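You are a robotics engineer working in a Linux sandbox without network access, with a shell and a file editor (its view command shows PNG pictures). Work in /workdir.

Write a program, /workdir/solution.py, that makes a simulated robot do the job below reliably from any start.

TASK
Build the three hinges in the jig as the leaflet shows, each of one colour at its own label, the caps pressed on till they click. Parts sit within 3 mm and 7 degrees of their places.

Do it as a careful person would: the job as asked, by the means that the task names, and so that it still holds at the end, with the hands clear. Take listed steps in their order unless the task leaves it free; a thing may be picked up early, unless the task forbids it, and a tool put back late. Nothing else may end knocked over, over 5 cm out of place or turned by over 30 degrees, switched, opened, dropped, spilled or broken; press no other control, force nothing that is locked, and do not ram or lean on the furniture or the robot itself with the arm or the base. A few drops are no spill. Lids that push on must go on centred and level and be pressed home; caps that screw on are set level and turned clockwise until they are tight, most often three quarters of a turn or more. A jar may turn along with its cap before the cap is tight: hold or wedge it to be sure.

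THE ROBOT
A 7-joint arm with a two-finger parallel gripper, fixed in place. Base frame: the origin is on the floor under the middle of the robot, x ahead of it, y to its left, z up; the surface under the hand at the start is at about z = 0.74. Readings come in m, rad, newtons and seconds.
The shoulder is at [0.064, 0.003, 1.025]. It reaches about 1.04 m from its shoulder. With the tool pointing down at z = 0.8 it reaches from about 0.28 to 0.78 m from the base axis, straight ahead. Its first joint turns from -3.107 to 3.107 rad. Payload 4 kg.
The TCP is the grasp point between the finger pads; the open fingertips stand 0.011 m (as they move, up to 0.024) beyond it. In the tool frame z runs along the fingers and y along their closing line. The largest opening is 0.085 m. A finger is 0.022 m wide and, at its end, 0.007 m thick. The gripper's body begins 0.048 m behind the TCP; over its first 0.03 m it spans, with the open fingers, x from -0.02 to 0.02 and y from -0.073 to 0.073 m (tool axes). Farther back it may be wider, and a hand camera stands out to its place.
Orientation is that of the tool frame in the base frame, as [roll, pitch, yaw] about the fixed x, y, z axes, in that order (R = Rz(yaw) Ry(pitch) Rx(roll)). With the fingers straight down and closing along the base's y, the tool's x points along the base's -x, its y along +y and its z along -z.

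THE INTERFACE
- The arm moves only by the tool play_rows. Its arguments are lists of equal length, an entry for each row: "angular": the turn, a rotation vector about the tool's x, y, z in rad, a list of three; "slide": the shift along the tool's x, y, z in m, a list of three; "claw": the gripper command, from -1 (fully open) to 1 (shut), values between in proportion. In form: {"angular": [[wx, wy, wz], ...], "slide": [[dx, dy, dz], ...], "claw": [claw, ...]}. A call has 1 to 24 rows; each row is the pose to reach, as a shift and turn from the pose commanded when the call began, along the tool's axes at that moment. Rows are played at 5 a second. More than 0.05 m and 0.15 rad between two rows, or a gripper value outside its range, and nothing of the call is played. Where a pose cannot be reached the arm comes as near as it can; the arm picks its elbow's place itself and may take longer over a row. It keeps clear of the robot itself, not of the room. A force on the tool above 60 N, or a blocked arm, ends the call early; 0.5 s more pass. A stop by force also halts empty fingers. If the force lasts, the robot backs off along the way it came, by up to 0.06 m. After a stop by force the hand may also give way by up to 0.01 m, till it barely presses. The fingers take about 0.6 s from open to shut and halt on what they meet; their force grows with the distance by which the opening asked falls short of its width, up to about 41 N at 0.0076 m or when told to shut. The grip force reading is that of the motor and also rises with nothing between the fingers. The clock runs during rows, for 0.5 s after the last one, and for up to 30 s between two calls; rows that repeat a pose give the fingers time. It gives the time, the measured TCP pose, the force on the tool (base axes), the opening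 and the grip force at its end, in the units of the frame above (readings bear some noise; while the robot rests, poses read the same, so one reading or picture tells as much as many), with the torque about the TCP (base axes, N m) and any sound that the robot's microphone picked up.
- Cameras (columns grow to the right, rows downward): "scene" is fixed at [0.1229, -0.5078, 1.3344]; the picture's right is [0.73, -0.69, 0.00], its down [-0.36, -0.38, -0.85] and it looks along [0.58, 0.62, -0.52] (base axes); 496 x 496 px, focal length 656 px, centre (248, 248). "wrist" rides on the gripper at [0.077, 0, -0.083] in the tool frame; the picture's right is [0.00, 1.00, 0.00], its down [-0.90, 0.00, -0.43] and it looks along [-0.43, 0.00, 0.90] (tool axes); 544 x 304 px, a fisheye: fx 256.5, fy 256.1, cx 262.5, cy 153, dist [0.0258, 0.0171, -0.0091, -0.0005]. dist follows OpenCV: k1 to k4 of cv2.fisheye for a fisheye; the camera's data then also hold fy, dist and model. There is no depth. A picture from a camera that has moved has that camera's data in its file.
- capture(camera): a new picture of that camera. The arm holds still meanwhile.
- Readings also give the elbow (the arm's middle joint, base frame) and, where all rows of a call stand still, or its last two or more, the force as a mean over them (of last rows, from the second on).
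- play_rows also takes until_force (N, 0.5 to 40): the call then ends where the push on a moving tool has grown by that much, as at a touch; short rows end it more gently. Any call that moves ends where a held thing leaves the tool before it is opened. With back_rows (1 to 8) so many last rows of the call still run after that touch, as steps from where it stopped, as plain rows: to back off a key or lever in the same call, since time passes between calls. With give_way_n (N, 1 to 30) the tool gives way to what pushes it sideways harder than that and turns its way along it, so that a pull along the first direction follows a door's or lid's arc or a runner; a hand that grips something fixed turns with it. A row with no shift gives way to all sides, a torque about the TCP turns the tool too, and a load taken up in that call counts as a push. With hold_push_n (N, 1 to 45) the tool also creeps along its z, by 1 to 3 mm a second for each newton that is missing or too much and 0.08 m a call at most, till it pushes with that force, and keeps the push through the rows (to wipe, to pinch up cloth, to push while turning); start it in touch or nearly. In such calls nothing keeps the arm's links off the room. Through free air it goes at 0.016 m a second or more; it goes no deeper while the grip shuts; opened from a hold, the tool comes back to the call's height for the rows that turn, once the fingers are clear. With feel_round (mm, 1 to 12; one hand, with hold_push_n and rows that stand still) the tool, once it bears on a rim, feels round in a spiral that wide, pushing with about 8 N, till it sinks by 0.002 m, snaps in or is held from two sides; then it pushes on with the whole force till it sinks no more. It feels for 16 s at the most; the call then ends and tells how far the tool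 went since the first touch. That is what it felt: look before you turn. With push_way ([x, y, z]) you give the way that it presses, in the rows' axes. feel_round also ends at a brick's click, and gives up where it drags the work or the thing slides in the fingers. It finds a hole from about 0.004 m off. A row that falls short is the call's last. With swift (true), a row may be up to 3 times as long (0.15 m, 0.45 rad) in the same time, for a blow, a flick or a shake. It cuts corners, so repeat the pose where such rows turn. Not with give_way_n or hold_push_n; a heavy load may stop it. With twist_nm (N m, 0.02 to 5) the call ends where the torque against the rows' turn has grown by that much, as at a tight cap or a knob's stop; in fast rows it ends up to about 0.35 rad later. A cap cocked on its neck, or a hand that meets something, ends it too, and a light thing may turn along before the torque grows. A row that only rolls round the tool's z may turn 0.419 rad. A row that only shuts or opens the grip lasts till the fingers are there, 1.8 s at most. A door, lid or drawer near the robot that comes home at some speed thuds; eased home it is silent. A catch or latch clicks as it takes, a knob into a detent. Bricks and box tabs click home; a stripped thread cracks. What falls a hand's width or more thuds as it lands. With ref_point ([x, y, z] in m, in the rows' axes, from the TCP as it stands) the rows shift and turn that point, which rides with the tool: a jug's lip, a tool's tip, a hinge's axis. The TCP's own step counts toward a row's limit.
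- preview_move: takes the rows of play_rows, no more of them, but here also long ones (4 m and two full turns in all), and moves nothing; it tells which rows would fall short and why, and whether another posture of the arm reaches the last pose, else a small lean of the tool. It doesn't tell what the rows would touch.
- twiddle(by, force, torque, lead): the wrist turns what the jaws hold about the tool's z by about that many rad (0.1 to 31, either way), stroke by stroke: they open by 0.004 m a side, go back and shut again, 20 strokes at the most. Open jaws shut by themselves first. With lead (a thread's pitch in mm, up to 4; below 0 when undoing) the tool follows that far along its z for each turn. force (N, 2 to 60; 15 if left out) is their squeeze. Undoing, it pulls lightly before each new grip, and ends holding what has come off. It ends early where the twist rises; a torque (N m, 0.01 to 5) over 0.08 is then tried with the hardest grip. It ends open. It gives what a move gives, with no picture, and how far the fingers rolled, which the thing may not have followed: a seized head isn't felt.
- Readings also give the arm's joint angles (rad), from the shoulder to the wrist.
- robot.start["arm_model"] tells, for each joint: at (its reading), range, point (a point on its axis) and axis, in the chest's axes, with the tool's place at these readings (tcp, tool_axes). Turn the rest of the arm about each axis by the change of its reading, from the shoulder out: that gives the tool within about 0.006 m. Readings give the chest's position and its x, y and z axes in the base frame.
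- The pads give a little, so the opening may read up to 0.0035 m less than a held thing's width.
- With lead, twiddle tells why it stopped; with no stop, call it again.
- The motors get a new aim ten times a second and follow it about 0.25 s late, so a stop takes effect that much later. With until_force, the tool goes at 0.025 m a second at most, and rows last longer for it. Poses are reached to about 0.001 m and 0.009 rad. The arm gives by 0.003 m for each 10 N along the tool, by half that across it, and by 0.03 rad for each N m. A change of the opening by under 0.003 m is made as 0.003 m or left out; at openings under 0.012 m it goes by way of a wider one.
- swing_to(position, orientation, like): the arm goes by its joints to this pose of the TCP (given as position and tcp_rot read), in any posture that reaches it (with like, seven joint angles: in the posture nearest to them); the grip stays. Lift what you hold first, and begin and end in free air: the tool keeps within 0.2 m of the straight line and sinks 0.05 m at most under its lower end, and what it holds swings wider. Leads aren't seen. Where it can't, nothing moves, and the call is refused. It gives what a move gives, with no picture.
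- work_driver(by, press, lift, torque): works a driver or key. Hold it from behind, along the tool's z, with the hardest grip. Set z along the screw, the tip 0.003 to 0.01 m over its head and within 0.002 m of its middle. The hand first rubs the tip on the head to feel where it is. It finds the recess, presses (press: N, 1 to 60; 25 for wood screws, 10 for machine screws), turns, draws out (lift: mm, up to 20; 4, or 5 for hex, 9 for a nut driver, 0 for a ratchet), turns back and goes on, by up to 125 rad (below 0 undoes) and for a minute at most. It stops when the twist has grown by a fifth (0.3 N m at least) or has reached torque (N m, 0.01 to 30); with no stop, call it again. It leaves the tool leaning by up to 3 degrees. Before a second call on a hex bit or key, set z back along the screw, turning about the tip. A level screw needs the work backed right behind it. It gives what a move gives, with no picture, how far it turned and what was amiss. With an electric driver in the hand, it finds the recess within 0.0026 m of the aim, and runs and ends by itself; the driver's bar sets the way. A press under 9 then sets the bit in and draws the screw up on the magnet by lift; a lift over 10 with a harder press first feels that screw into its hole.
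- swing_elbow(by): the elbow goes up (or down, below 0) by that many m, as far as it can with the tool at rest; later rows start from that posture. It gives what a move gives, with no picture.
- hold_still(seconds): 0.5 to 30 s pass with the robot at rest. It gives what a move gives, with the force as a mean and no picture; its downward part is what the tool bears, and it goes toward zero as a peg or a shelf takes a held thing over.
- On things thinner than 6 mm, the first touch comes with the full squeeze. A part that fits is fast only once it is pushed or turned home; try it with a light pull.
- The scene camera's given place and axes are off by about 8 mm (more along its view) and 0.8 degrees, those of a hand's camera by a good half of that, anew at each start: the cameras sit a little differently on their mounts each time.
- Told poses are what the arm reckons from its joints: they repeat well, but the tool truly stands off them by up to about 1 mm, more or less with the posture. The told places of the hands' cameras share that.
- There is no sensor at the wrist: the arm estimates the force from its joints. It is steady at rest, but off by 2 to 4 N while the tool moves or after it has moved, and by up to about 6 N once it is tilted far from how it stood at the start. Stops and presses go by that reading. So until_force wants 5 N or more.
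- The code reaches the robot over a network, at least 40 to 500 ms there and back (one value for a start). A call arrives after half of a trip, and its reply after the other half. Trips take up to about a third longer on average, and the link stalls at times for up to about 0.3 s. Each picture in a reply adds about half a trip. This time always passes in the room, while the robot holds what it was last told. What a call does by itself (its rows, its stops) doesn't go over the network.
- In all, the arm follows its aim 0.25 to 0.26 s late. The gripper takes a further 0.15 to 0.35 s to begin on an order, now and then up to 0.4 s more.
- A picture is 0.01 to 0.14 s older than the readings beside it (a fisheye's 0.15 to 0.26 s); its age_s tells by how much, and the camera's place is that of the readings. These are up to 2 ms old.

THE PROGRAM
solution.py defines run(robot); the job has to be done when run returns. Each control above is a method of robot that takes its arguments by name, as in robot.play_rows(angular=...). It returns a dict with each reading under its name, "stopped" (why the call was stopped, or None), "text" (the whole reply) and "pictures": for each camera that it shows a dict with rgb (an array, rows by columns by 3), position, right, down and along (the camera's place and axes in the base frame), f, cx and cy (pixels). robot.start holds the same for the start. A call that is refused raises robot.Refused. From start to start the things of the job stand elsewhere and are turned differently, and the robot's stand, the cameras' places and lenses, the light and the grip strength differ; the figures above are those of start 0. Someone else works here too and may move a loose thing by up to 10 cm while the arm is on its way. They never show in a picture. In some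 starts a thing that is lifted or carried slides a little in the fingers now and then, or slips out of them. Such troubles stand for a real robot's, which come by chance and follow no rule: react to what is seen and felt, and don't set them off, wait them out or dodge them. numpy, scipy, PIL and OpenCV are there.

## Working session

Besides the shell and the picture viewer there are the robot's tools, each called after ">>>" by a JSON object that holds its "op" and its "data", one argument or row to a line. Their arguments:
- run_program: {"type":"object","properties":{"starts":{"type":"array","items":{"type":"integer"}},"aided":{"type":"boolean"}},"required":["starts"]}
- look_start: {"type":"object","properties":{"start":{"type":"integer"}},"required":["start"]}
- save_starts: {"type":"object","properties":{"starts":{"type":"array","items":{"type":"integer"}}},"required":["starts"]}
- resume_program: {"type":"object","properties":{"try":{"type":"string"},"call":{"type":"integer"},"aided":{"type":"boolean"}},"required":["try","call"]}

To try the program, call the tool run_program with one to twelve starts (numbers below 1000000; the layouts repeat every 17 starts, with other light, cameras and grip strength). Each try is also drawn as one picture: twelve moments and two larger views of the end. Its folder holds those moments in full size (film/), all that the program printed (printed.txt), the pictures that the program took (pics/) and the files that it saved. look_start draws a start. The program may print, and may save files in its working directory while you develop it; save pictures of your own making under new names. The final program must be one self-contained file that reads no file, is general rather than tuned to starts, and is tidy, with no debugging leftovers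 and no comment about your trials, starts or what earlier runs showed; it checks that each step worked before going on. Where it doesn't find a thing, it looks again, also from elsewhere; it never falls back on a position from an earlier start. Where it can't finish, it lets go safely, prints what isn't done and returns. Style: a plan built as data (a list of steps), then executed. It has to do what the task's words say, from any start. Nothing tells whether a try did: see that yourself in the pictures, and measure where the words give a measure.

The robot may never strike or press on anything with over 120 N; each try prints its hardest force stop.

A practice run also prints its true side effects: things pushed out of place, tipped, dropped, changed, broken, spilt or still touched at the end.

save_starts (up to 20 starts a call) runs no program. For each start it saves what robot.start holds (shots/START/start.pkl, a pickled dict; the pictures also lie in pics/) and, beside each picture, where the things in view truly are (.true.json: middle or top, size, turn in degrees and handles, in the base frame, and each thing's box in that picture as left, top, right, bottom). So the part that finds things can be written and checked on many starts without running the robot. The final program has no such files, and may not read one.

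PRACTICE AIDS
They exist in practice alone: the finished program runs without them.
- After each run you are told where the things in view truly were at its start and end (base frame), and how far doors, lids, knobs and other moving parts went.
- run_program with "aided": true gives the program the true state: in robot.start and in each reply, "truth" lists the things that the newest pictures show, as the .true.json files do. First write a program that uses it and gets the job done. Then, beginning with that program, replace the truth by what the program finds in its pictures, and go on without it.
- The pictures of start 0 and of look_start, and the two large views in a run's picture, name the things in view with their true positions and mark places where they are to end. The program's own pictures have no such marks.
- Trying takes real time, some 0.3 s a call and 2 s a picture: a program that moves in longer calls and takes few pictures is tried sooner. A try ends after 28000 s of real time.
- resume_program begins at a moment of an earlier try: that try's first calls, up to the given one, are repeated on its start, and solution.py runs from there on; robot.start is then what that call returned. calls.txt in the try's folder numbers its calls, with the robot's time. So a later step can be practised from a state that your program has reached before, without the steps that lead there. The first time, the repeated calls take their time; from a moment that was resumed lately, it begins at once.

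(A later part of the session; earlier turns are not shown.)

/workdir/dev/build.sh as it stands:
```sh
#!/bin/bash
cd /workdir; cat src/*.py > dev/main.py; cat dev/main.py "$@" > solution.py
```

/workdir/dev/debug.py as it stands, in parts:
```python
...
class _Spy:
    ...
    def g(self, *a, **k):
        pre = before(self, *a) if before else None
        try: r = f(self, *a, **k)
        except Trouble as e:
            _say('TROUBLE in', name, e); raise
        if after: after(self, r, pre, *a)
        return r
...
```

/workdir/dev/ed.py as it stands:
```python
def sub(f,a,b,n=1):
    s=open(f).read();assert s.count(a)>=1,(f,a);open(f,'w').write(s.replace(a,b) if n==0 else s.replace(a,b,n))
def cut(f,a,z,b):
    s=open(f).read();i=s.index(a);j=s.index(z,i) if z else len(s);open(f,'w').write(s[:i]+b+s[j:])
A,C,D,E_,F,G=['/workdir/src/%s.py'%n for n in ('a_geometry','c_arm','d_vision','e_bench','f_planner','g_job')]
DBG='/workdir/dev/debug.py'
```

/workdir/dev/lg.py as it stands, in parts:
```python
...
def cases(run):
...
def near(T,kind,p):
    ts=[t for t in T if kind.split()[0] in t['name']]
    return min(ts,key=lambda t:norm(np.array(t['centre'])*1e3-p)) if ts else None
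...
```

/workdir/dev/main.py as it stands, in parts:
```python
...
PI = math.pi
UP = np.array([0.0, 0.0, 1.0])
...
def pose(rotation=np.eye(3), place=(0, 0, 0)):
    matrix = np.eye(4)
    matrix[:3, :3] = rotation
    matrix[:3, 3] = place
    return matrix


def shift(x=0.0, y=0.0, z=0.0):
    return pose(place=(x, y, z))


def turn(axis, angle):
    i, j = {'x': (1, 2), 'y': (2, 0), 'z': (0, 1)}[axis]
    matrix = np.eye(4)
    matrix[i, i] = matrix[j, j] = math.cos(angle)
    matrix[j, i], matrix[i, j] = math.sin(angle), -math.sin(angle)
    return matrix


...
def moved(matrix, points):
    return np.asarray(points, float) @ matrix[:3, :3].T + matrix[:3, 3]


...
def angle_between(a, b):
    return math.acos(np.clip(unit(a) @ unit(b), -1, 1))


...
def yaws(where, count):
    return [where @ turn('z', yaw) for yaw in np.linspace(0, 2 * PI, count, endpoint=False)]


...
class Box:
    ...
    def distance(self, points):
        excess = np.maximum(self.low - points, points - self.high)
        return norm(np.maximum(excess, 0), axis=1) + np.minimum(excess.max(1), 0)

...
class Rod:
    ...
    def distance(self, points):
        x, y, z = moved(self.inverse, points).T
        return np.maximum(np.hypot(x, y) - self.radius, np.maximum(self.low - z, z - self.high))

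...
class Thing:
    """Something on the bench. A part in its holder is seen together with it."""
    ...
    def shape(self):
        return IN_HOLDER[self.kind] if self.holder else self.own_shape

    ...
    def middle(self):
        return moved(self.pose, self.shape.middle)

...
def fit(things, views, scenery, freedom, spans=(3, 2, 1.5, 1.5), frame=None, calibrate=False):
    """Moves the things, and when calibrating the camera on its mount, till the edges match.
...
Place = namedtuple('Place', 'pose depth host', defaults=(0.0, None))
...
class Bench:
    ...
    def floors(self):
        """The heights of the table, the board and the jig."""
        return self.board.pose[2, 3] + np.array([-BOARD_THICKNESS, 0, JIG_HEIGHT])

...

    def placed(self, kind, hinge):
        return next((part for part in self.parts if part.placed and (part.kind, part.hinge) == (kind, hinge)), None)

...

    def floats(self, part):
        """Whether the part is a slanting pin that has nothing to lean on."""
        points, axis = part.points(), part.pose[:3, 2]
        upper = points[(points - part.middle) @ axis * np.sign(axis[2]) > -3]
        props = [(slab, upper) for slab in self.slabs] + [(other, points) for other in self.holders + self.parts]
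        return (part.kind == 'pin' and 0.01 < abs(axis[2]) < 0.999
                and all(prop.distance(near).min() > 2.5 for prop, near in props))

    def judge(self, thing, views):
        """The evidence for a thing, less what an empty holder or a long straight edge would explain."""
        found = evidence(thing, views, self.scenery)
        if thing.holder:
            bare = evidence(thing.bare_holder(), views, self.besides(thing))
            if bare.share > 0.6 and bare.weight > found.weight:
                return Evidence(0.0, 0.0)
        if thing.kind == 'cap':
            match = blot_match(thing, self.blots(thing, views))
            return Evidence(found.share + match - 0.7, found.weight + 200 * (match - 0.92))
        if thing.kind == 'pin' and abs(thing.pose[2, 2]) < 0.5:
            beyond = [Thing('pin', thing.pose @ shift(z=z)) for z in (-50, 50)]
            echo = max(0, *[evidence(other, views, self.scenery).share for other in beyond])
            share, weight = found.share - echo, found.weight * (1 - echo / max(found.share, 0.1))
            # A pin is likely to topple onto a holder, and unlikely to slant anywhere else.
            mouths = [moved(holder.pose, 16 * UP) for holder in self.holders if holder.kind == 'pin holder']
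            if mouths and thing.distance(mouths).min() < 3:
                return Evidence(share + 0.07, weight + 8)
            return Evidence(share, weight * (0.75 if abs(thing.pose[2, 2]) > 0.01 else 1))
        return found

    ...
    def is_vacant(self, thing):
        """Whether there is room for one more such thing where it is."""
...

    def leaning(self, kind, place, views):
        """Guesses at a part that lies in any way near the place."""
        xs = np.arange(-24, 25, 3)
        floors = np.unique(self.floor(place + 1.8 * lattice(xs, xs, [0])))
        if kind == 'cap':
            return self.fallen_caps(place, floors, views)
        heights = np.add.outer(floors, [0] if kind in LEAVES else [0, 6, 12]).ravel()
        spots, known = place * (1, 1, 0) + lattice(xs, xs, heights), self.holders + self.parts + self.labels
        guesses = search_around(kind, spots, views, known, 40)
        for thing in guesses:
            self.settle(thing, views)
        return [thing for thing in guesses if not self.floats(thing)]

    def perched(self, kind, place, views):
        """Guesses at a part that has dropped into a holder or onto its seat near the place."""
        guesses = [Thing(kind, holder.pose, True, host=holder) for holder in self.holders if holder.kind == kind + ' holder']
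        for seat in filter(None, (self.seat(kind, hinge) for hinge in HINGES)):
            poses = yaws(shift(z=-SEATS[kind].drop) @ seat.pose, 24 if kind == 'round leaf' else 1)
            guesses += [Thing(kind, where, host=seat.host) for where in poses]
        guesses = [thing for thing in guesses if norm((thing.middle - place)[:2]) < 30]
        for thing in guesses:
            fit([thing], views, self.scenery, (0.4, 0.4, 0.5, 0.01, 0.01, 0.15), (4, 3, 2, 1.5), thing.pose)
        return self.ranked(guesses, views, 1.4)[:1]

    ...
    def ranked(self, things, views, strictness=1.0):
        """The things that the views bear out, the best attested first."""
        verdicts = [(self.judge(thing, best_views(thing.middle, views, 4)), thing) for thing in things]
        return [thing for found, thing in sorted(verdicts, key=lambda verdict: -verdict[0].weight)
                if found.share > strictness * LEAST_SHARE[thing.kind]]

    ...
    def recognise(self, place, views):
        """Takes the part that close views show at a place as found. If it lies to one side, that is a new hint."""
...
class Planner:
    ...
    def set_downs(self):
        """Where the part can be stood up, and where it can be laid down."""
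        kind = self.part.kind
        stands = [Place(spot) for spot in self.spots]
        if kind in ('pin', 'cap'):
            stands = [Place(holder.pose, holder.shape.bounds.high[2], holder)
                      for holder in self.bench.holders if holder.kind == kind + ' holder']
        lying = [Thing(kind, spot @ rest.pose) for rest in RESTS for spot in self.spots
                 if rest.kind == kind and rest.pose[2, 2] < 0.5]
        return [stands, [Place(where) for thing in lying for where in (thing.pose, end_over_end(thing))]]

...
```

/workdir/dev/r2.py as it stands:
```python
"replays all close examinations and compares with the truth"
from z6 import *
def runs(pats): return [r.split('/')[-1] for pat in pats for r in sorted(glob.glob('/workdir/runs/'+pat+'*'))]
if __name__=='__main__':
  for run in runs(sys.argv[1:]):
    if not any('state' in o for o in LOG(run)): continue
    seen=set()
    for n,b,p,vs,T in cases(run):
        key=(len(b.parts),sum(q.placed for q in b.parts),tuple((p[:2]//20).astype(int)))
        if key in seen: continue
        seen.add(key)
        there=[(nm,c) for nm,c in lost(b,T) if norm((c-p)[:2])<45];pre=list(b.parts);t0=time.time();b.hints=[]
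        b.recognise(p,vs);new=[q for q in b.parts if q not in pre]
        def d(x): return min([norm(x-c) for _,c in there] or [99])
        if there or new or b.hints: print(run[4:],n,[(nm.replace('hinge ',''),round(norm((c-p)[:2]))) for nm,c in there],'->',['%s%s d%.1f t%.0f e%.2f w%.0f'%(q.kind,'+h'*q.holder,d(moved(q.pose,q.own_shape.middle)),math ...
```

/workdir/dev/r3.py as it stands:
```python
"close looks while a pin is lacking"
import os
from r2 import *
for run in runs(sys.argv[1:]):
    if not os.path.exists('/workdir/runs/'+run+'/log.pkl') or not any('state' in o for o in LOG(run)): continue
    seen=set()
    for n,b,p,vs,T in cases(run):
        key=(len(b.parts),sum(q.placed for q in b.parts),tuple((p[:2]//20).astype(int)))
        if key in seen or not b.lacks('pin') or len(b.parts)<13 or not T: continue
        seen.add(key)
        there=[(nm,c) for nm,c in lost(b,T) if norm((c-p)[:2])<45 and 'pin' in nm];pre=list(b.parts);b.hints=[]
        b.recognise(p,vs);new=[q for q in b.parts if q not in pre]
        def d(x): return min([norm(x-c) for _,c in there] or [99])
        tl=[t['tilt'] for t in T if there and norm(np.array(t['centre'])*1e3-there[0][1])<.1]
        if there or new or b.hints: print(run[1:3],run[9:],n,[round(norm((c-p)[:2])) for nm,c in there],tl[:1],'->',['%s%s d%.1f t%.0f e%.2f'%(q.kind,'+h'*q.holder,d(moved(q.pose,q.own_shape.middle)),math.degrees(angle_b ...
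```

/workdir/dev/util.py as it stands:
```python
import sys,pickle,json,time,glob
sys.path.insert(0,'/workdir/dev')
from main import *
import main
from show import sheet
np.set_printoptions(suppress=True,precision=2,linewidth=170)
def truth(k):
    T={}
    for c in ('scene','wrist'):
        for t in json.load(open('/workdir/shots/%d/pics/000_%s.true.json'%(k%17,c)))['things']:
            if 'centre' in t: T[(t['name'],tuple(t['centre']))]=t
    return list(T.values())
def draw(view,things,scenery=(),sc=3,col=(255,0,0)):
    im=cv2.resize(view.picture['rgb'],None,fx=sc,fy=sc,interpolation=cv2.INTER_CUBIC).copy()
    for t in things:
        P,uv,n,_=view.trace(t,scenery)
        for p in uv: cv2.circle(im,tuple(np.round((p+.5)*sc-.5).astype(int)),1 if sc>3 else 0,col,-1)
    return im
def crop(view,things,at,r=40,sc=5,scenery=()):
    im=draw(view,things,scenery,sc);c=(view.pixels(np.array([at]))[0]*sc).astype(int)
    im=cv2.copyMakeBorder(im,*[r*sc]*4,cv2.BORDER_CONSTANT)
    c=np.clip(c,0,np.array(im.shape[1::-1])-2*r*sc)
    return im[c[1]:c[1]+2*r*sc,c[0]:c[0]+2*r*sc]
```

```bash
cd /workdir && dev/py - <<'E'
from ed import *
cut(E_,"    def floats(self, part):","    def judge(",'''    def floats(self, part):
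        """Whether the part is a fallen pin that is not borne on both sides of its middle."""
        points, axis, props = part.points(), part.pose[:3, 2], self.slabs + self.holders + self.parts
        gaps = np.min([prop.distance(points) for prop in props] + [points[:, 2] - self.floors[0]], 0)
        along = (points - part.middle) @ axis
        return part.kind == 'pin' and abs(axis[2]) < 0.85 and max(gaps[along > -3].min(), gaps[along < 3].min()) > 2.5

''')
E
bash dev/build.sh dev/debug.py; pkill -f r3.py; dev/py - <<'E'
from lg import *
for run,ns in (('021_start174',(416,947)),('021_start186',(348,)),('021_start171',(241,)),('022_start203',(476,496,)),('022_start209',(567,849,870,961,1063)),('022_start191',(586,666))):
    for n,b,p,vs,T in cases(run):
        if n not in ns: continue
        t=near(T,'pin',p);c=np.array(t['centre'])*1e3;pre=list(b.parts);b.hints=[];b.recognise(p,vs)
        f=lambda g:'d%.1f t%.0f e%.2f w%.0f'%(norm(g.middle-c),math.degrees(angle_between(g.pose[:3,2],UP)),*b.judge(g,vs))
        print(run[1:],n,t['tilt'],[f(q) for q in b.parts if q not in pre],[round(norm(h-c)) for h in b.hints],flush=True)
E
```

```text
21_start174 416 90 ['d1.0 t90 e0.45 w28'] []
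21_start174 947 90 ['d3.8 t90 e0.47 w27'] []
21_start186 348 90 [] []
21_start171 241 111 ['d1.0 t68 e0.49 w26'] []
22_start203 476 114 [] []
22_start203 496 114 ['d5.8 t78 e0.40 w19'] []
22_start209 567 113 [] []
22_start209 849 113 ['d1.3 t72 e0.44 w26'] []
22_start209 870 113 ['d1.9 t90 e0.38 w17'] []
22_start209 961 113 ['d0.8 t69 e0.39 w21'] []
22_start209 1063 113 ['d1.3 t69 e0.44 w28'] []
22_start191 586 0 ['d184.0 t54 e0.38 w22'] []
22_start191 666 0 ['d181.7 t57 e0.56 w45'] []
```

```bash
cd /workdir && dev/py - <<'E'
from ed import *
cut(E_,"    def floats(self, part):","    def judge(",'''    def floats(self, part):
        """Whether the part is a fallen pin that is not borne on both sides of its middle."""
        points, axis = part.points(), part.pose[:3, 2]
        props = [thing for thing in self.slabs + self.holders + self.parts if thing.kind != 'pin holder']
        gaps = np.min([prop.distance(points) for prop in props] + [points[:, 2] - self.floors[0]], 0)
        along = (points - part.middle) @ axis
        return part.kind == 'pin' and abs(axis[2]) < 0.85 and max(gaps[along > -3].min(), gaps[along < 3].min()) > 2.5

''')
sub(E_,'''            mouths = [moved(holder.pose, 16 * UP) for holder in self.holders if holder.kind == 'pin holder']
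            if mouths and thing.distance(mouths).min() < 3:
''','''            if any(thing.distance(moved(holder.pose, [16 * UP])) < 6 for holder in self.empty('pin')):
''')
sub(E_,'''    def placed(self, kind, hinge):
''','''    def empty(self, kind):
        """The empty holders for a kind of part."""
        return [holder for holder in self.holders if holder.kind == kind + ' holder']

    def placed(self, kind, hinge):
''')
sub(E_,"guesses = [Thing(kind, holder.pose, True, host=holder) for holder in self.holders if holder.kind == kind + ' holder']","guesses = [Thing(kind, holder.pose, True, host=holder) for holder in self.empty(kind)]")
sub(F,'''            stands = [Place(holder.pose, holder.shape.bounds.high[2], holder)
                      for holder in self.bench.holders if holder.kind == kind + ' holder']
''','''            stands = [Place(holder.pose, holder.shape.bounds.high[2], holder) for holder in self.bench.empty(kind)]
''')
sub(E_,'''    def leaning(self, kind, place, views):
''','''    def toppled_pins(self, place, views):
        """Guesses at a pin near the place that lies with one end on the rim of its holder."""
        rims = [where @ shift(8.5, 0, 16) for holder in self.empty('pin') for where in yaws(holder.pose, 30)]
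        guesses = [Thing('pin', rim @ turn('y', PI / 2 + slope) @ shift(-3.9, 0, -overhang))
                   for rim in rims for slope, overhang in ((0, 14), (0.35, 4), (0.4, 10), (0.47, 16))]
        guesses = [thing for thing in guesses if norm((thing.middle - place)[:2]) < 35]
        for thing in guesses:
            fit([thing], views, self.scenery, (1.5, 1.5, 0.01, 1e-4, 1e-4, 0.1), (5, 3, 2, 1.5))
        return guesses

    def leaning(self, kind, place, views):
''')
sub(E_,'''        return [thing for thing in guesses if not self.floats(thing)]
''','''        guesses = [thing for thing in guesses if not self.floats(thing)]
        return guesses + (self.toppled_pins(place, views) if kind == 'pin' else [])
''')
E
bash dev/build.sh dev/debug.py; cat > dev/r4.py <<'E'
from lg import *
for run,ns in (('021_start174',(416,947)),('021_start186',(333,348,)),('021_start171',(241,)),('022_start203',(476,496,)),('022_start209',(567,849,870,961,1063)),('022_start191',(586,666)),('021_start178',(289,335,466)),('022_start178',(187,202,276,332))):
    for n,b,p,vs,T in cases(run):
        if n not in ns: continue
        t=near(T,'pin',p);c=np.array(t['centre'])*1e3;pre=list(b.parts);b.hints=[];t0=time.time();b.recognise(p,vs)
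        f=lambda g:'d%.1f t%.0f e%.2f w%.0f'%(norm(g.middle-c),math.degrees(angle_between(g.pose[:3,2],UP)),*b.judge(g,vs))
        print(run[1:],n,t['tilt'],[f(q) for q in b.parts if q not in pre],[round(norm(h-c)) for h in b.hints],round(time.time()-t0),flush=True)
E
dev/py dev/r4.py
```

```text
21_start174 416 90 ['d1.0 t90 e0.45 w28'] [] 8
21_start174 947 90 ['d3.2 t90 e0.44 w25'] [] 14
21_start186 333 90 [] [6] 17
21_start186 348 90 ['d5.2 t117 e0.45 w26'] [] 16
21_start171 241 111 [] [] 10
22_start203 476 114 [] [] 17
22_start203 496 114 [] [] 14
22_start209 567 113 [] [] 16
22_start209 849 113 ['d1.2 t113 e0.39 w21'] [] 16
22_start209 870 113 ['d1.0 t113 e0.42 w25'] [] 16
22_start209 961 113 ['d1.1 t113 e0.40 w22'] [] 15
22_start209 1063 113 ['d1.1 t113 e0.41 w23'] [] 15
22_start191 586 0 ['d184.0 t54 e0.38 w22'] [] 8
22_start191 666 0 ['d181.7 t57 e0.56 w45'] [] 11
21_start178 289 90 ['d1.6 t90 e0.51 w36'] [] 11
21_start178 335 90 ['d1.0 t90 e0.62 w51'] [] 6
21_start178 466 90 ['d1.1 t90 e0.55 w38'] [] 8
22_start178 187 90 [] [1] 8
22_start178 202 90 ['d1.8 t90 e0.58 w44'] [] 12
22_start178 276 90 ['d1.1 t90 e0.55 w42'] [] 6
22_start178 332 90 [] [2] 14
```

```bash
cd /workdir; dev/py - <<'E'
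from lg import *
rows=[]
for run,ns in (('021_start171',(241,)),('022_start203',(496,)),('021_start186',(348,)),('022_start209',(567,))):
    for n,b,p,vs,T in cases(run):
        if n not in ns: continue
        t=near(T,'pin',p);c=np.array(t['centre'])*1e3
        f=lambda g:'d%s t%.0f e%.2f w%.0f v%d m%.1f'%((g.middle-c).round(),math.degrees(angle_between(g.pose[:3,2],UP)),*b.judge(g,vs),b.is_vacant(g),min(g.distance(moved(h.pose,[16*UP]))[0] for h in b.empty('pin')))
        G=b.toppled_pins(p,vs);G=sorted(G,key=lambda g:norm(g.middle-c))
        print(run[1:],n,t['tilt'],c,[(h.pose[:3,3]-c).round() for h in b.empty('pin')]);print('  near',[f(g) for g in G[:3]]);print('  best',[f(g) for g in b.ranked(G,vs,.3)[:2]],flush=True)
        rows.append(np.hstack([crop(v,G[:1],c,45,3,b.scenery) for v in (vs*2)[:4]]))
cv2.imwrite('/workdir/tmp/a.png',np.vstack(rows[:3])[...,::-1])
E
```

```text
21_start171 241 111 [637. 116. 763.] [array([   3., -110.,  -13.]), array([  3., -68., -13.]), array([  3., -26., -13.])]
  near ['d[-1. -1.  0.] t113 e0.26 w4 v1 m3.2', 'd[-1.  4. -1.] t110 e0.22 w3 v1 m3.8', 'd[ 5. -1.  0.] t113 e0.28 w9 v1 m3.3']
  best ['d[ 5. -1.  0.] t113 e0.28 w9 v1 m3.3', 'd[ 0. -6.  2.] t117 e0.26 w6 v1 m4.0']
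22_start203 496 114 [517. 147. 764.] [array([ 23.,  42., -13.]), array([ 23.,  -0., -13.])]
  near ['d[-2. -1. -0.] t113 e0.27 w5 v1 m3.4', 'd[ 3. -0.  1.] t117 e0.34 w14 v1 m4.2', 'd[-1.  5. -0.] t113 e0.16 w-9 v1 m3.2']
  best ['d[2. 0. 7.] t90 e0.36 w16 v1 m0.1', 'd[ 3. -0.  1.] t117 e0.34 w14 v1 m4.2']
21_start186 348 90 [540. 129. 770.] [array([  0.,  19., -19.]), array([ -0.,  61., -19.]), array([  0., -23., -19.])]
  near ['d[ 1. -2.  0.] t90 e0.37 w18 v1 m0.0', 'd[-2. -1.  0.] t90 e0.33 w16 v1 m0.0', 'd[ 2. -1.  0.] t90 e0.25 w6 v1 m0.0']
  best ['d[-2.  0. -5.] t117 e0.45 w26 v1 m3.8', 'd[-2. -4. -5.] t117 e0.40 w22 v1 m3.9']
22_start209 567 113 [410. 506. 763.] [array([ 38., -50., -12.]), array([-21.,  10., -12.])]
  near ['d[ 1. -1.  1.] t113 e0.36 w18 v1 m3.0', 'd[3. 4. 1.] t113 e0.19 w4 v1 m3.2', 'd[-4.  2.  2.] t117 e0.30 w13 v1 m3.6']
  best ['d[ 1. -1.  1.] t113 e0.36 w18 v1 m3.0', 'd[-4.  2.  2.] t117 e0.30 w13 v1 m3.6']
```

View /workdir/tmp/a.png

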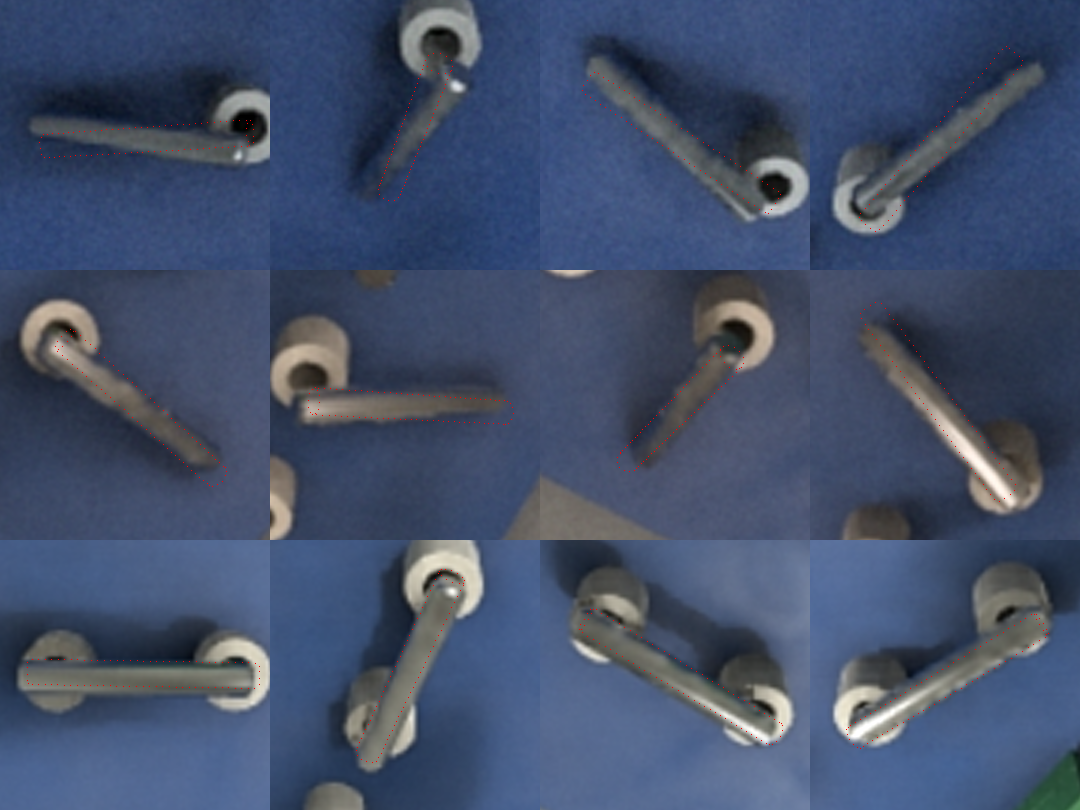

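```bash
cd /workdir && dev/py - <<'E'
from ed import *
cut(E_,"    def toppled_pins(","    def leaning(","")
sub(E_,'''        guesses = [thing for thing in guesses if not self.floats(thing)]
        return guesses + (self.toppled_pins(place, views) if kind == 'pin' else [])
''','''        return [thing for thing in guesses if not self.floats(thing)]
''')
cut(E_,"    def floats(self, part):","    def judge(",'''    def floats(self, part):
        """Whether the part is a fallen pin that is not borne on both sides of its middle."""
        points, axis, props = part.points(), part.pose[:3, 2], self.slabs + self.holders + self.parts
        gaps = np.min([prop.distance(points) for prop in props] + [points[:, 2] - self.floors[0]], 0)
        along = (points - part.middle) @ axis
        return part.kind == 'pin' and abs(axis[2]) < 0.85 and max(gaps[along > -3].min(), gaps[along < 3].min()) > 3

''')
sub(E_,"moved(holder.pose, [16 * UP])) < 6","moved(holder.pose, [17 * UP])) < 6")
E
bash dev/build.sh dev/debug.py; dev/py dev/r4.py
```

```text
21_start174 416 90 ['d1.0 t90 e0.45 w28'] [] 6
21_start174 947 90 ['d3.8 t90 e0.47 w27'] [] 6
21_start186 333 90 [] [5] 5
21_start186 348 90 ['d7.0 t77 e0.42 w25'] [] 6
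21_start171 241 111 ['d1.0 t68 e0.56 w43'] [] 5
22_start203 476 114 [] [] 5
22_start203 496 114 ['d2.2 t65 e0.48 w32'] [] 5
22_start209 567 113 [] [] 6
22_start209 849 113 ['d1.1 t68 e0.45 w28'] [] 6
22_start209 870 113 ['d2.2 t66 e0.39 w22'] [] 6
22_start209 961 113 ['d2.7 t66 e0.40 w23'] [] 7
22_start209 1063 113 ['d1.3 t69 e0.44 w28'] [] 6
22_start191 586 0 ['d184.0 t54 e0.38 w22'] [] 6
22_start191 666 0 ['d181.7 t57 e0.56 w45'] [] 6
21_start178 289 90 ['d1.6 t90 e0.51 w36'] [] 6
21_start178 335 90 ['d1.0 t90 e0.62 w51'] [] 4
21_start178 466 90 ['d1.1 t90 e0.55 w38'] [] 5
22_start178 187 90 [] [1] 6
22_start178 202 90 ['d1.8 t90 e0.58 w44'] [] 6
22_start178 276 90 ['d1.1 t90 e0.55 w42'] [] 4
22_start178 332 90 [] [2] 5
```

```bash
cd /workdir && bash dev/build.sh dev/debug.py dev/drops.py && cp -r src tmp/src_023
```

```text
(no output)
```

>>> {"op": "run_program", "data": {
  "starts": [178,191,211,217,224,233],
  "aided": true
}}

```text
start 178: the program ran to its end; ended at 3888 s after 1840 calls; force stops 0; side effects: none; picture: runs/023_start178/film.png
truly, at the start (base frame, m): hinge jig middle [0.66, 0.05, 0.761], turned -95.0 degrees; square hinge leaf middle [0.697, 0.398, 0.768], turned -86.0 degrees; hinge pin middle [0.59, 0.24, 0.776], turned -90.0 degrees; bearing washer middle [0.59, 0.108, 0.761], turned -90.0 degrees; round hinge leaf middle [0.72, -0.166, 0.768], turned 26.0 degrees; square hinge leaf middle [0.548, 0.28, 0.768], turned -147.0 degrees; hinge pin middle [0.59, 0.198, 0.776], turned -90.0 degrees; bearing washer middle [0.59, 0.06, 0.761], turned -90.0 degrees; round hinge leaf middle [0.621, -0.192, 0.768], turned 93.0 degrees; square hinge leaf middle [0.797, 0.364, 0.768], turned -108.0 degrees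; hinge pin middle [0.59, 0.156, 0.776], turned -90.0 degrees; bearing washer middle [0.59, 0.012, 0.761], turned -90.0 degrees; round hinge leaf middle [0.568, -0.182, 0.768], turned -126.0 degrees; hinge cap middle [0.59, -0.079, 0.762], turned -90.0 degrees; hinge cap middle [0.59, -0.122, 0.762], turned -90.0 degrees; hinge cap middle [0.59, -0.036, 0.762], turned -90.0 degrees
truly, at the end (base frame, m): hinge jig middle [0.66, 0.05, 0.761], turned -95.0 degrees; square hinge leaf middle [0.673, 0.136, 0.778], turned -96.0 degrees; bearing washer middle [0.658, -0.045, 0.798], turned -87.0 degrees; round hinge leaf middle [0.676, 0.17, 0.819], turned 86.0 degrees; square hinge leaf middle [0.665, 0.037, 0.778], turned -96.0 degrees; bearing washer middle [0.675, 0.154, 0.798], turned 139.0 degrees; round hinge leaf middle [0.669, 0.07, 0.819], turned 85.0 degrees; square hinge leaf middle [0.657, -0.063, 0.778], turned -94.0 degrees; bearing washer middle [0.667, 0.055, 0.798], turned -128.0 degrees; round hinge leaf middle [0.66, -0.03, 0.819], turned 84.0 degrees; hinge cap middle [0.675, 0.154, 0.842], turned -117.0 degrees; hinge cap middle [0.667, 0.054, 0.842], turned -62.0 degrees; hinge cap middle [0.659, -0.045, 0.842], turned -97.0 degrees; hinge kit board middle [0.66, 0.08, 0.753], turned -90.0 degrees
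put the pin on hinge 1: the pin slipped out of the hand
put the pin on hinge 1: the pin slipped out of the hand
put the pin on hinge 1: the pin slipped out of the hand
put the washer on hinge 1: the washer slipped out of the hand
put the washer on hinge 3: the washer slipped out of the hand
put the round leaf on hinge 2: the round leaf slipped out of the hand
put the round leaf on hinge 2: the round leaf slipped out of the hand
put the round leaf on hinge 2: the round leaf slipped out of the hand
put the cap on hinge 1: the cap slipped out of the hand
put the cap on hinge 1: the cap slipped out of the hand
put the cap on hinge 1: the cap slipped out of the hand
put the cap on hinge 1: the cap slipped out of the hand
The three hinges are built.

start 191: the program ran to its end; ended at 3783 s after 1917 calls; force stops 0; side effects: none; picture: runs/023_start191/film.png
truly, at the start (base frame, m): hinge jig middle [0.369, -0.621, 0.761], turned -120.0 degrees; square hinge leaf middle [0.541, -0.356, 0.768], turned 164.0 degrees; hinge pin middle [0.445, -0.389, 0.776], turned -135.0 degrees; bearing washer middle [0.352, -0.482, 0.761], turned -135.0 degrees; round hinge leaf middle [0.305, -0.859, 0.746], turned -128.0 degrees; square hinge leaf middle [0.475, -0.31, 0.768], turned -3.0 degrees; hinge pin middle [0.416, -0.419, 0.776], turned -135.0 degrees; bearing washer middle [0.318, -0.516, 0.761], turned -135.0 degrees; round hinge leaf middle [0.14, -0.784, 0.768], turned -136.0 degrees; square hinge leaf middle [0.634, -0.377, 0.768], turned 133.0 degrees; hinge pin middle [0.386, -0.448, 0.776], turned -135.0 degrees; bearing washer middle [0.284, -0.55, 0.761], turned -135.0 degrees; round hinge leaf middle [0.098, -0.662, 0.768], turned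 71.0 degrees; hinge cap middle [0.22, -0.614, 0.762], turned -135.0 degrees; hinge cap middle [0.179, -0.697, 0.759], turned -130.0 degrees; hinge cap middle [0.25, -0.584, 0.762], turned -135.0 degrees
truly, at the end (base frame, m): hinge jig middle [0.369, -0.621, 0.761], turned -120.0 degrees; square hinge leaf middle [0.418, -0.549, 0.778], turned -120.0 degrees; bearing washer middle [0.327, -0.707, 0.798], turned -100.0 degrees; round hinge leaf middle [0.435, -0.52, 0.819], turned 61.0 degrees; square hinge leaf middle [0.367, -0.636, 0.778], turned -121.0 degrees; bearing washer middle [0.376, -0.62, 0.798], turned -134.0 degrees; round hinge leaf middle [0.385, -0.607, 0.819], turned 60.0 degrees; square hinge leaf middle [0.317, -0.722, 0.778], turned -121.0 degrees; bearing washer middle [0.427, -0.533, 0.798], turned -33.0 degrees; round hinge leaf middle [0.334, -0.693, 0.819], turned 61.0 degrees; hinge cap middle [0.427, -0.533, 0.842], turned -23.0 degrees; hinge cap middle [0.377, -0.62, 0.842], turned -130.0 degrees; hinge cap middle [0.327, -0.706, 0.842], turned 179.0 degrees; hinge kit board middle [0.382, -0.552, 0.753], turned -135.0 degrees
left for later: the round leaf slipped out of the hand
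put the pin on hinge 2: the pin slipped out of the hand
put the pin on hinge 2: the pin slipped out of the hand
put the pin on hinge 3: the pin is not where it should be
put the pin on hinge 3: the pin is not where it should be
put the pin on hinge 3: the pin is not where it should be
put the pin on hinge 3: the pin is not where it should be
put the pin on hinge 3: the pin is not where it should be
put the washer on hinge 1: the washer slipped out of the hand
put the washer on hinge 1: the washer slipped out of the hand
put the round leaf on hinge 1: the round leaf slipped out of the hand
put the round leaf on hinge 1: the round leaf slipped out of the hand
put the round leaf on hinge 1: the round leaf slipped out of the hand
put the cap on hinge 1: the cap slipped out of the hand
put the cap on hinge 1: the cap slipped out of the hand
put the cap on hinge 1: the cap slipped out of the hand
put the cap on hinge 2: the cap slipped out of the hand
The three hinges are built.

start 211: the program ran to its end; ended at 5418 s after 2782 calls; force stops 0; side effects: none; picture: runs/023_start211/film.png
truly, at the start (base frame, m): hinge jig middle [0.69, 0.03, 0.761], turned -90.0 degrees; square hinge leaf middle [0.656, 0.311, 0.768], turned 169.0 degrees; hinge pin middle [0.59, 0.19, 0.776], turned -90.0 degrees; bearing washer middle [0.59, 0.058, 0.761], turned -90.0 degrees; round hinge leaf middle [0.79, -0.243, 0.768], turned 35.0 degrees; square hinge leaf middle [0.499, 0.258, 0.746], turned -90.0 degrees; hinge pin middle [0.59, 0.148, 0.776], turned -90.0 degrees; bearing washer middle [0.59, 0.01, 0.761], turned -90.0 degrees; round hinge leaf middle [0.646, -0.314, 0.768], turned 172.0 degrees; square hinge leaf middle [0.79, 0.27, 0.768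], turned 0.0 degrees; hinge pin middle [0.59, 0.106, 0.776], turned -90.0 degrees; bearing washer middle [0.59, -0.038, 0.761], turned -90.0 degrees; round hinge leaf middle [0.556, -0.306, 0.768], turned -86.0 degrees; hinge cap middle [0.59, -0.129, 0.762], turned -90.0 degrees; hinge cap middle [0.585, -0.212, 0.759], turned -178.0 degrees; hinge cap middle [0.59, -0.086, 0.762], turned -90.0 degrees
truly, at the end (base frame, m): hinge jig middle [0.69, 0.03, 0.761], turned -90.0 degrees; square hinge leaf middle [0.696, 0.117, 0.778], turned -91.0 degrees; hinge pin middle [0.696, 0.135, 0.8], turned -135.0 degrees; bearing washer middle [0.589, 0.058, 0.761], turned -90.0 degrees; round hinge leaf middle [0.79, -0.243, 0.768], turned 35.0 degrees; square hinge leaf middle [0.696, 0.017, 0.778], turned -90.0 degrees; hinge pin middle [0.696, 0.035, 0.8], turned -150.0 degrees; bearing washer middle [0.59, 0.01, 0.761], turned -90.0 degrees; round hinge leaf middle [0.646, -0.314, 0.768], turned 172.0 degrees; square hinge leaf middle [0.696, -0.083, 0.778], turned -90.0 degrees; hinge pin middle [0.604, 0.166, 0.763], turned 34.0 degrees; bearing washer middle [0.59, -0.038, 0.761], turned -90.0 degrees; round hinge leaf middle [0.556, -0.306, 0.768], turned -86.0 degrees; hinge cap middle [0.59, -0.129, 0.762], turned -90.0 degrees; hinge cap middle [0.59, -0.173, 0.762], turned -112.0 degrees; hinge cap middle [0.59, -0.086, 0.762], turned -90.0 degrees
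put the pin on hinge 3: the pin slipped out of the hand
put the pin on hinge 3: the pin is not where it should be
put the pin on hinge 3: no pin is to be found
put the pin on hinge 3: the pin is not where it should be
put the pin on hinge 3: no pin is to be found
put the pin on hinge 3: no pin is to be found
put the pin on hinge 3: no pin is to be found
put the pin on hinge 3: no pin is to be found
put the pin on hinge 3: no pin is to be found
put the pin on hinge 3: no pin is to be found
Not done: put the pin on hinge 3; put the washer on hinge 1; put the washer on hinge 2; put the washer on hinge 3; put the round leaf on hinge 1; put the round leaf on hinge 2; put the round leaf on hinge 3; put the cap on hinge 1; put the cap on hinge 2; put the cap on hinge 3; take the hand away

start 217: the program ran to its end; ended at 2773 s after 1304 calls; force stops 0; side effects: none; picture: runs/023_start217/film.png
truly, at the start (base frame, m): hinge jig middle [0.69, -0.07, 0.761], turned -90.0 degrees; square hinge leaf middle [0.673, 0.205, 0.768], turned -28.0 degrees; hinge pin middle [0.59, 0.09, 0.776], turned -90.0 degrees; bearing washer middle [0.59, -0.042, 0.761], turned -90.0 degrees; round hinge leaf middle [0.785, -0.365, 0.768], turned 72.0 degrees; square hinge leaf middle [0.508, 0.159, 0.765], turned -178.0 degrees; hinge pin middle [0.59, 0.048, 0.776], turned -90.0 degrees; bearing washer middle [0.59, -0.09, 0.761], turned -90.0 degrees; round hinge leaf middle [0.708, -0.412, 0.768], turned 21.0 degrees; square hinge leaf middle [0.764, 0.221, 0.768], turned 130.0 degrees; hinge pin middle [0.59, 0.006, 0.776], turned -90.0 degrees; bearing washer middle [0.59, -0.138, 0.761], turned -90.0 degrees; round hinge leaf middle [0.563, -0.406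, 0.768], turned -112.0 degrees; hinge cap middle [0.59, -0.229, 0.762], turned -90.0 degrees; hinge cap middle [0.59, -0.272, 0.762], turned -90.0 degrees; hinge cap middle [0.59, -0.186, 0.762], turned -90.0 degrees
truly, at the end (base frame, m): hinge jig middle [0.69, -0.07, 0.761], turned -90.0 degrees; square hinge leaf middle [0.696, 0.017, 0.778], turned -90.0 degrees; bearing washer middle [0.696, -0.065, 0.798], turned -90.0 degrees; round hinge leaf middle [0.697, 0.051, 0.819], turned 89.0 degrees; square hinge leaf middle [0.696, -0.083, 0.778], turned -90.0 degrees; bearing washer middle [0.696, -0.165, 0.798], turned -79.0 degrees; round hinge leaf middle [0.697, -0.049, 0.819], turned 89.0 degrees; square hinge leaf middle [0.696, -0.183, 0.778], turned -90.0 degrees; bearing washer middle [0.696, 0.035, 0.798], turned -70.0 degrees; round hinge leaf middle [0.697, -0.15, 0.819], turned 90.0 degrees; hinge cap middle [0.697, 0.035, 0.842], turned -9.0 degrees; hinge cap middle [0.697, -0.065, 0.842], turned -60.0 degrees; hinge cap middle [0.697, -0.165, 0.842], turned -87.0 degrees; hinge kit board middle [0.66, -0.07, 0.753], turned -90.0 degrees
put the pin on hinge 1: the pin slipped out of the hand
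put the pin on hinge 1: the pin slipped out of the hand
put the pin on hinge 1: the pin slipped out of the hand
put the pin on hinge 2: the pin slipped out of the hand
put the washer on hinge 1: the washer slipped out of the hand
put the washer on hinge 2: the washer slipped out of the hand
put the round leaf on hinge 2: the round leaf slipped out of the hand
put the round leaf on hinge 3: the round leaf slipped out of the hand
put the cap on hinge 1: the cap slipped out of the hand
put the cap on hinge 1: the cap slipped out of the hand
The three hinges are built.

start 224: the program ran to its end; ended at 5681 s after 3272 calls; force stops 0; side effects: none; picture: runs/023_start224/film.png
truly, at the start (base frame, m): hinge jig middle [0.69, -0.02, 0.761], turned -90.0 degrees; square hinge leaf middle [0.691, 0.305, 0.768], turned 136.0 degrees; hinge pin middle [0.59, 0.14, 0.776], turned -90.0 degrees; bearing washer middle [0.59, 0.008, 0.761], turned -90.0 degrees; round hinge leaf middle [0.769, -0.268, 0.768], turned -112.0 degrees; square hinge leaf middle [0.578, 0.217, 0.768], turned -98.0 degrees; hinge pin middle [0.59, 0.098, 0.776], turned -90.0 degrees; bearing washer middle [0.59, -0.04, 0.761], turned -90.0 degrees; round hinge leaf middle [0.655, -0.31, 0.768], turned 70.0 degrees; square hinge leaf middle [0.708, 0.21, 0.768], turned -129.0 degrees; hinge pin middle [0.59, 0.056, 0.776], turned -90.0 degrees; bearing washer middle [0.59, -0.088, 0.761], turned -90.0 degrees; round hinge leaf middle [0.587, -0.303, 0.768], turned -1.0 degrees; hinge cap middle [0.59, -0.179, 0.762], turned -90.0 degrees; hinge cap middle [0.59, -0.222, 0.762], turned -90.0 degrees; hinge cap middle [0.59, -0.136, 0.762], turned -90.0 degrees
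truly, at the end (base frame, m): hinge jig middle [0.69, -0.02, 0.761], turned -90.0 degrees; square hinge leaf middle [0.696, 0.067, 0.778], turned -90.0 degrees; round hinge leaf middle [0.696, 0.101, 0.819], turned 91.0 degrees; square hinge leaf middle [0.696, -0.033, 0.778], turned -91.0 degrees; bearing washer middle [0.696, -0.115, 0.799], turned -105.0 degrees; round hinge leaf middle [0.696, 0.0, 0.819], turned 90.0 degrees; square hinge leaf middle [0.696, -0.133, 0.778], turned -91.0 degrees; bearing washer middle [0.696, 0.084, 0.798], turned 81.0 degrees; round hinge leaf middle [0.697, -0.099, 0.819], turned 90.0 degrees; hinge cap middle [0.684, 0.051, 0.781], turned -5.0 degrees; hinge cap middle [0.59, -0.222, 0.762], turned -92.0 degrees; hinge cap middle [0.59, -0.136, 0.762], turned -90.0 degrees; hinge kit board middle [0.66, -0.02, 0.753], turned -90.0 degrees
put the pin on hinge 1: the pin slipped out of the hand
put the pin on hinge 1: the pin is not where it should be
put the pin on hinge 1: the pin slipped out of the hand
put the washer on hinge 1: the washer slipped out of the hand
put the washer on hinge 1: the washer slipped out of the hand
put the round leaf on hinge 3: the round leaf slipped out of the hand
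put the cap on hinge 1: the cap slipped out of the hand
put the cap on hinge 1: no cap is to be found
put the cap on hinge 1: no cap is to be found
put the cap on hinge 1: no cap is to be found
put the cap on hinge 1: no cap is to be found
put the cap on hinge 1: no cap is to be found
put the cap on hinge 1: no cap is to be found
put the cap on hinge 1: no cap is to be found
put the cap on hinge 1: no cap is to be found
put the cap on hinge 1: no cap is to be found
Not done: put the cap on hinge 1; put the cap on hinge 2; put the cap on hinge 3; take the hand away

start 233: the program ran to its end; ended at 1915 s after 1033 calls; force stops 0; side effects: none; picture: runs/023_start233/film.png
truly, at the start (base frame, m): hinge jig middle [0.767, -0.017, 0.761], turned 110.0 degrees; square hinge leaf middle [0.712, 0.267, 0.768], turned -84.0 degrees; hinge pin middle [0.64, 0.19, 0.776], turned -90.0 degrees; bearing washer middle [0.64, 0.058, 0.761], turned -90.0 degrees; round hinge leaf middle [0.799, -0.237, 0.768], turned -168.0 degrees; square hinge leaf middle [0.623, 0.235, 0.768], turned -12.0 degrees; hinge pin middle [0.64, 0.148, 0.776], turned -90.0 degrees; bearing washer middle [0.64, 0.01, 0.761], turned -90.0 degrees; round hinge leaf middle [0.718, -0.305, 0.768], turned -65.0 degrees; square hinge leaf middle [0.829, 0.269, 0.768], turned 15.0 degrees; hinge pin middle [0.64, 0.106, 0.776], turned -90.0 degrees; bearing washer middle [0.64, -0.038, 0.761], turned -90.0 degrees; round hinge leaf middle [0.572, -0.315, 0.768], turned -79.0 degrees; hinge cap middle [0.64, -0.129, 0.762], turned -90.0 degrees; hinge cap middle [0.64, -0.172, 0.762], turned -90.0 degrees; hinge cap middle [0.64, -0.086, 0.762], turned -90.0 degrees
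truly, at the end (base frame, m): hinge jig middle [0.767, -0.017, 0.761], turned 110.0 degrees; square hinge leaf middle [0.791, -0.101, 0.778], turned 110.0 degrees; bearing washer middle [0.797, -0.118, 0.798], turned -106.0 degrees; round hinge leaf middle [0.802, -0.133, 0.819], turned -70.0 degrees; square hinge leaf middle [0.757, -0.007, 0.778], turned 110.0 degrees; bearing washer middle [0.764, -0.024, 0.798], turned -86.0 degrees; round hinge leaf middle [0.769, -0.039, 0.819], turned -71.0 degrees; square hinge leaf middle [0.724, 0.087, 0.778], turned 110.0 degrees; bearing washer middle [0.73, 0.07, 0.798], turned -42.0 degrees; round hinge leaf middle [0.736, 0.056, 0.819], turned -70.0 degrees; hinge cap middle [0.797, -0.119, 0.842], turned -27.0 degrees; hinge cap middle [0.763, -0.024, 0.842], turned 162.0 degrees; hinge cap middle [0.73, 0.07, 0.842], turned -69.0 degrees; hinge kit board middle [0.71, 0.03, 0.753], turned -90.0 degrees
put the pin on hinge 1: the pin slipped out of the hand
put the pin on hinge 1: the pin slipped out of the hand
put the washer on hinge 1: the washer slipped out of the hand
put the washer on hinge 1: the washer slipped out of the hand
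put the round leaf on hinge 2: the round leaf slipped out of the hand
put the round leaf on hinge 2: the round leaf slipped out of the hand
put the cap on hinge 1: the cap slipped out of the hand
put the cap on hinge 2: the cap slipped out of the hand
The three hinges are built.
```

```bash
cd /workdir && grep -h "pushed" runs/023_*/trace.txt | cut -c1-130 | head -24; for r in 211 191; do echo == $r; sed -n '/FORCED DROP pin/,/===== washer 0/p' runs/023_start$r/trace.txt | grep -E "recognise.*'|TROUBLE in (loc|take|push)|FORCED|pushed" | cut -c1-130 | head -24; done; echo == 224; sed -n '/FORCED DROP cap/,$p' runs/023_start224/trace.txt | grep -v "TROUBLE in [cm]" | cut -c1-130 | head -16
```

```text
[186] pushed pin from [592. 176. 754.] to [592. 176. 754.] off [-0.8  0.4 -0.4] tilt 90/90
[750] pushed washer from [615.  53. 752.] to [615.  53. 752.] off [-0.5 -0.   0.4] tilt 0/0
[866] pushed round leaf from [608.   4. 768.] to [610. -13. 768.] off [  1.4 -17.3  -0. ] tilt 180/180
[916] pushed round leaf from [612. -13. 768.] to [612. -31. 768.] off [  0.5 -17.7  -0.1] tilt 180/180
[1531] pushed cap from [569. -76. 759.] to [557. -62. 759.] off [-11.6  14.9   0.3] tilt 90/94
[420] pushed pin from [ 326. -528.  754.] to [ 338. -514.  755.] off [10.8 13.8  1. ] tilt 90/90
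[906] pushed washer from [ 485. -177.  743.] to [ 502. -170.  742.] off [ 30.7   8.8 -19.8] tilt 2/0
[1105] pushed round leaf from [ 113. -504.  746.] to [ 130. -497.  747.] off [16.1  6.8  0.9] tilt 90/90
[1539] pushed cap from [ 185. -619.  759.] to [ 170. -611.  760.] off [-15.4   9.3   0.6] tilt 94/94
[428] pushed pin from [632.  80. 754.] to [630.  97. 754.] off [-3.3 18.4  0.1] tilt 90/90
[245] pushed pin from [621.  27. 754.] to [629.  43. 755.] off [ 8.5 16.7  0.6] tilt 90/90
[574] pushed washer from [639. -59. 753.] to [634. -42. 754.] off [-4.8 16.9  2.3] tilt 0/0
[763] pushed round leaf from [ 692. -383.  757.] to [ 710. -385.  758.] off [18.3 -2.3  1.9] tilt 90/90
[1020] pushed cap from [ 596. -210.  759.] to [ 614. -210.  759.] off [18.4  0.2 -0.3] tilt 94/94
[250] pushed pin from [628. 158. 754.] to [646. 158. 755.] off [18.9  0.4  0.7] tilt 90/90
[604] pushed washer from [618.  13. 753.] to [633.   3. 752.] off [15.6 -9.8  0.3] tilt 0/0
[836] pushed round leaf from [ 637. -246.  757.] to [ 655. -245.  756.] off [19.3  1.2  0.4] tilt 90/91
[225] pushed pin from [602. 187. 755.] to [586. 195. 756.] off [-16.9   8.    2.2] tilt 90/90
[477] pushed washer from [688.   4. 754.] to [704.  -3. 755.] off [16.3 -8.3  2.6] tilt 0/0
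[623] pushed round leaf from [ 715. -300.  769.] to [ 731. -308.  768.] off [15.9 -8.7  0.5] tilt 0/0
[885] pushed cap from [ 688. -166.  760.] to [ 705. -159.  760.] off [16.7  5.8  0.5] tilt 94/94
== 211
[334] FORCED DROP pin [590. 106. 866.]
[420] recognise [629.  85. 762.] 6s ['pin e0.39 off [-1.5  0.6 -0.2] tilt 90/90']
[420] FORCED PUSH
[428] pushed pin from [632.  80. 754.] to [630.  97. 754.] off [-3.3 18.4  0.1] tilt 90/90
[441] recognise [630.  97. 762.] 7s ['pin e0.45 off [ 0.2 -0.4 -0.4] tilt 90/90']
[484] recognise [482. 132. 752.] 6s ['pin e0.38 off [-2.6 -0.3 -0.7] tilt 90/83']
[488] TROUBLE in locate the pin is not where it should be
[887] recognise [481. 134. 752.] 5s ['pin e0.38 off [-2.2 -0.3 -0.4] tilt 90/83']
[919] TROUBLE in locate the pin is not where it should be
== 191
[348] FORCED DROP pin [ 387. -560.  878.]
[411] recognise [ 326. -528.  762.] 9s ['pin e0.56 off [-1.1 -0.2  0. ] tilt 90/90']
[411] FORCED PUSH
[420] pushed pin from [ 326. -528.  754.] to [ 338. -514.  755.] off [10.8 13.8  1. ] tilt 90/90
[433] recognise [ 338. -514.  762.] 7s ['pin e0.49 off [ 0.1 -0.1 -0.2] tilt 90/90']
[474] recognise [ 472. -154.  752.] 5s ['pin e0.53 off [-0.3  0.1  0. ] tilt 90/90']
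[517] FORCED DROP pin [ 407. -507.  874.]
[535] recognise [ 409. -508.  784.] 6s ['pin e0.55 off [-0.3 -0.4  0.6] tilt 180/0']
[585] TROUBLE in locate the pin is not where it should be
[605] recognise [ 326. -706.  784.] 6s ['pin e0.56 off [-0.2 -0.8  0.6] tilt 0/0']
[610] TROUBLE in locate the pin is not where it should be
[628] recognise [ 325. -705.  784.] 5s ['pin e0.55 off [-0.  -1.1  0.4] tilt 0/0']
[634] TROUBLE in locate the pin is not where it should be
[652] recognise [ 326. -704.  784.] 6s ['pin e0.60 off [-0.1 -0.6  0.4] tilt 0/0']
[657] TROUBLE in locate the pin is not where it should be
[674] recognise [ 325. -704.  784.] 5s ['pin e0.55 off [-0.1 -0.8  0.4] tilt 0/0']
[679] TROUBLE in locate the pin is not where it should be
[697] recognise [ 325. -705.  784.] 8s ['pin e0.59 off [-0.1 -0.6  0.5] tilt 0/1']
== 224
[964] FORCED DROP cap [663.  -4. 878.]
[964] TROUBLE in lower_into the cap slipped out of the hand
[966] ===== cap 0
[980] recognise [664.  -4. 784.] 19s []
[1012] search 0 known 14 hints [[952, 424, 0], [709, -2, 0], [705, -76, 0]]
[1029] recognise [952. 424. 752.] 10s []
[1046] recognise [709.  -2. 784.] 10s []
[1065] recognise [705. -76. 784.] 13s []
[1129] search 1 known 14 hints []
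[1219] search 2 known 14 hints []
[1221] ===== cap 0
[1252] search 0 known 14 hints [[781, -482, 749], [932, 206, 0], [709, -2, 0], [952, 126, 0]]
[1274] recognise [ 781. -482.  752.] 8s []
[1300] recognise [932. 206. 752.] 11s []
[1318] recognise [709.  -2. 784.] 8s []
[1329] recognise [952. 126. 752.] 3s []
```

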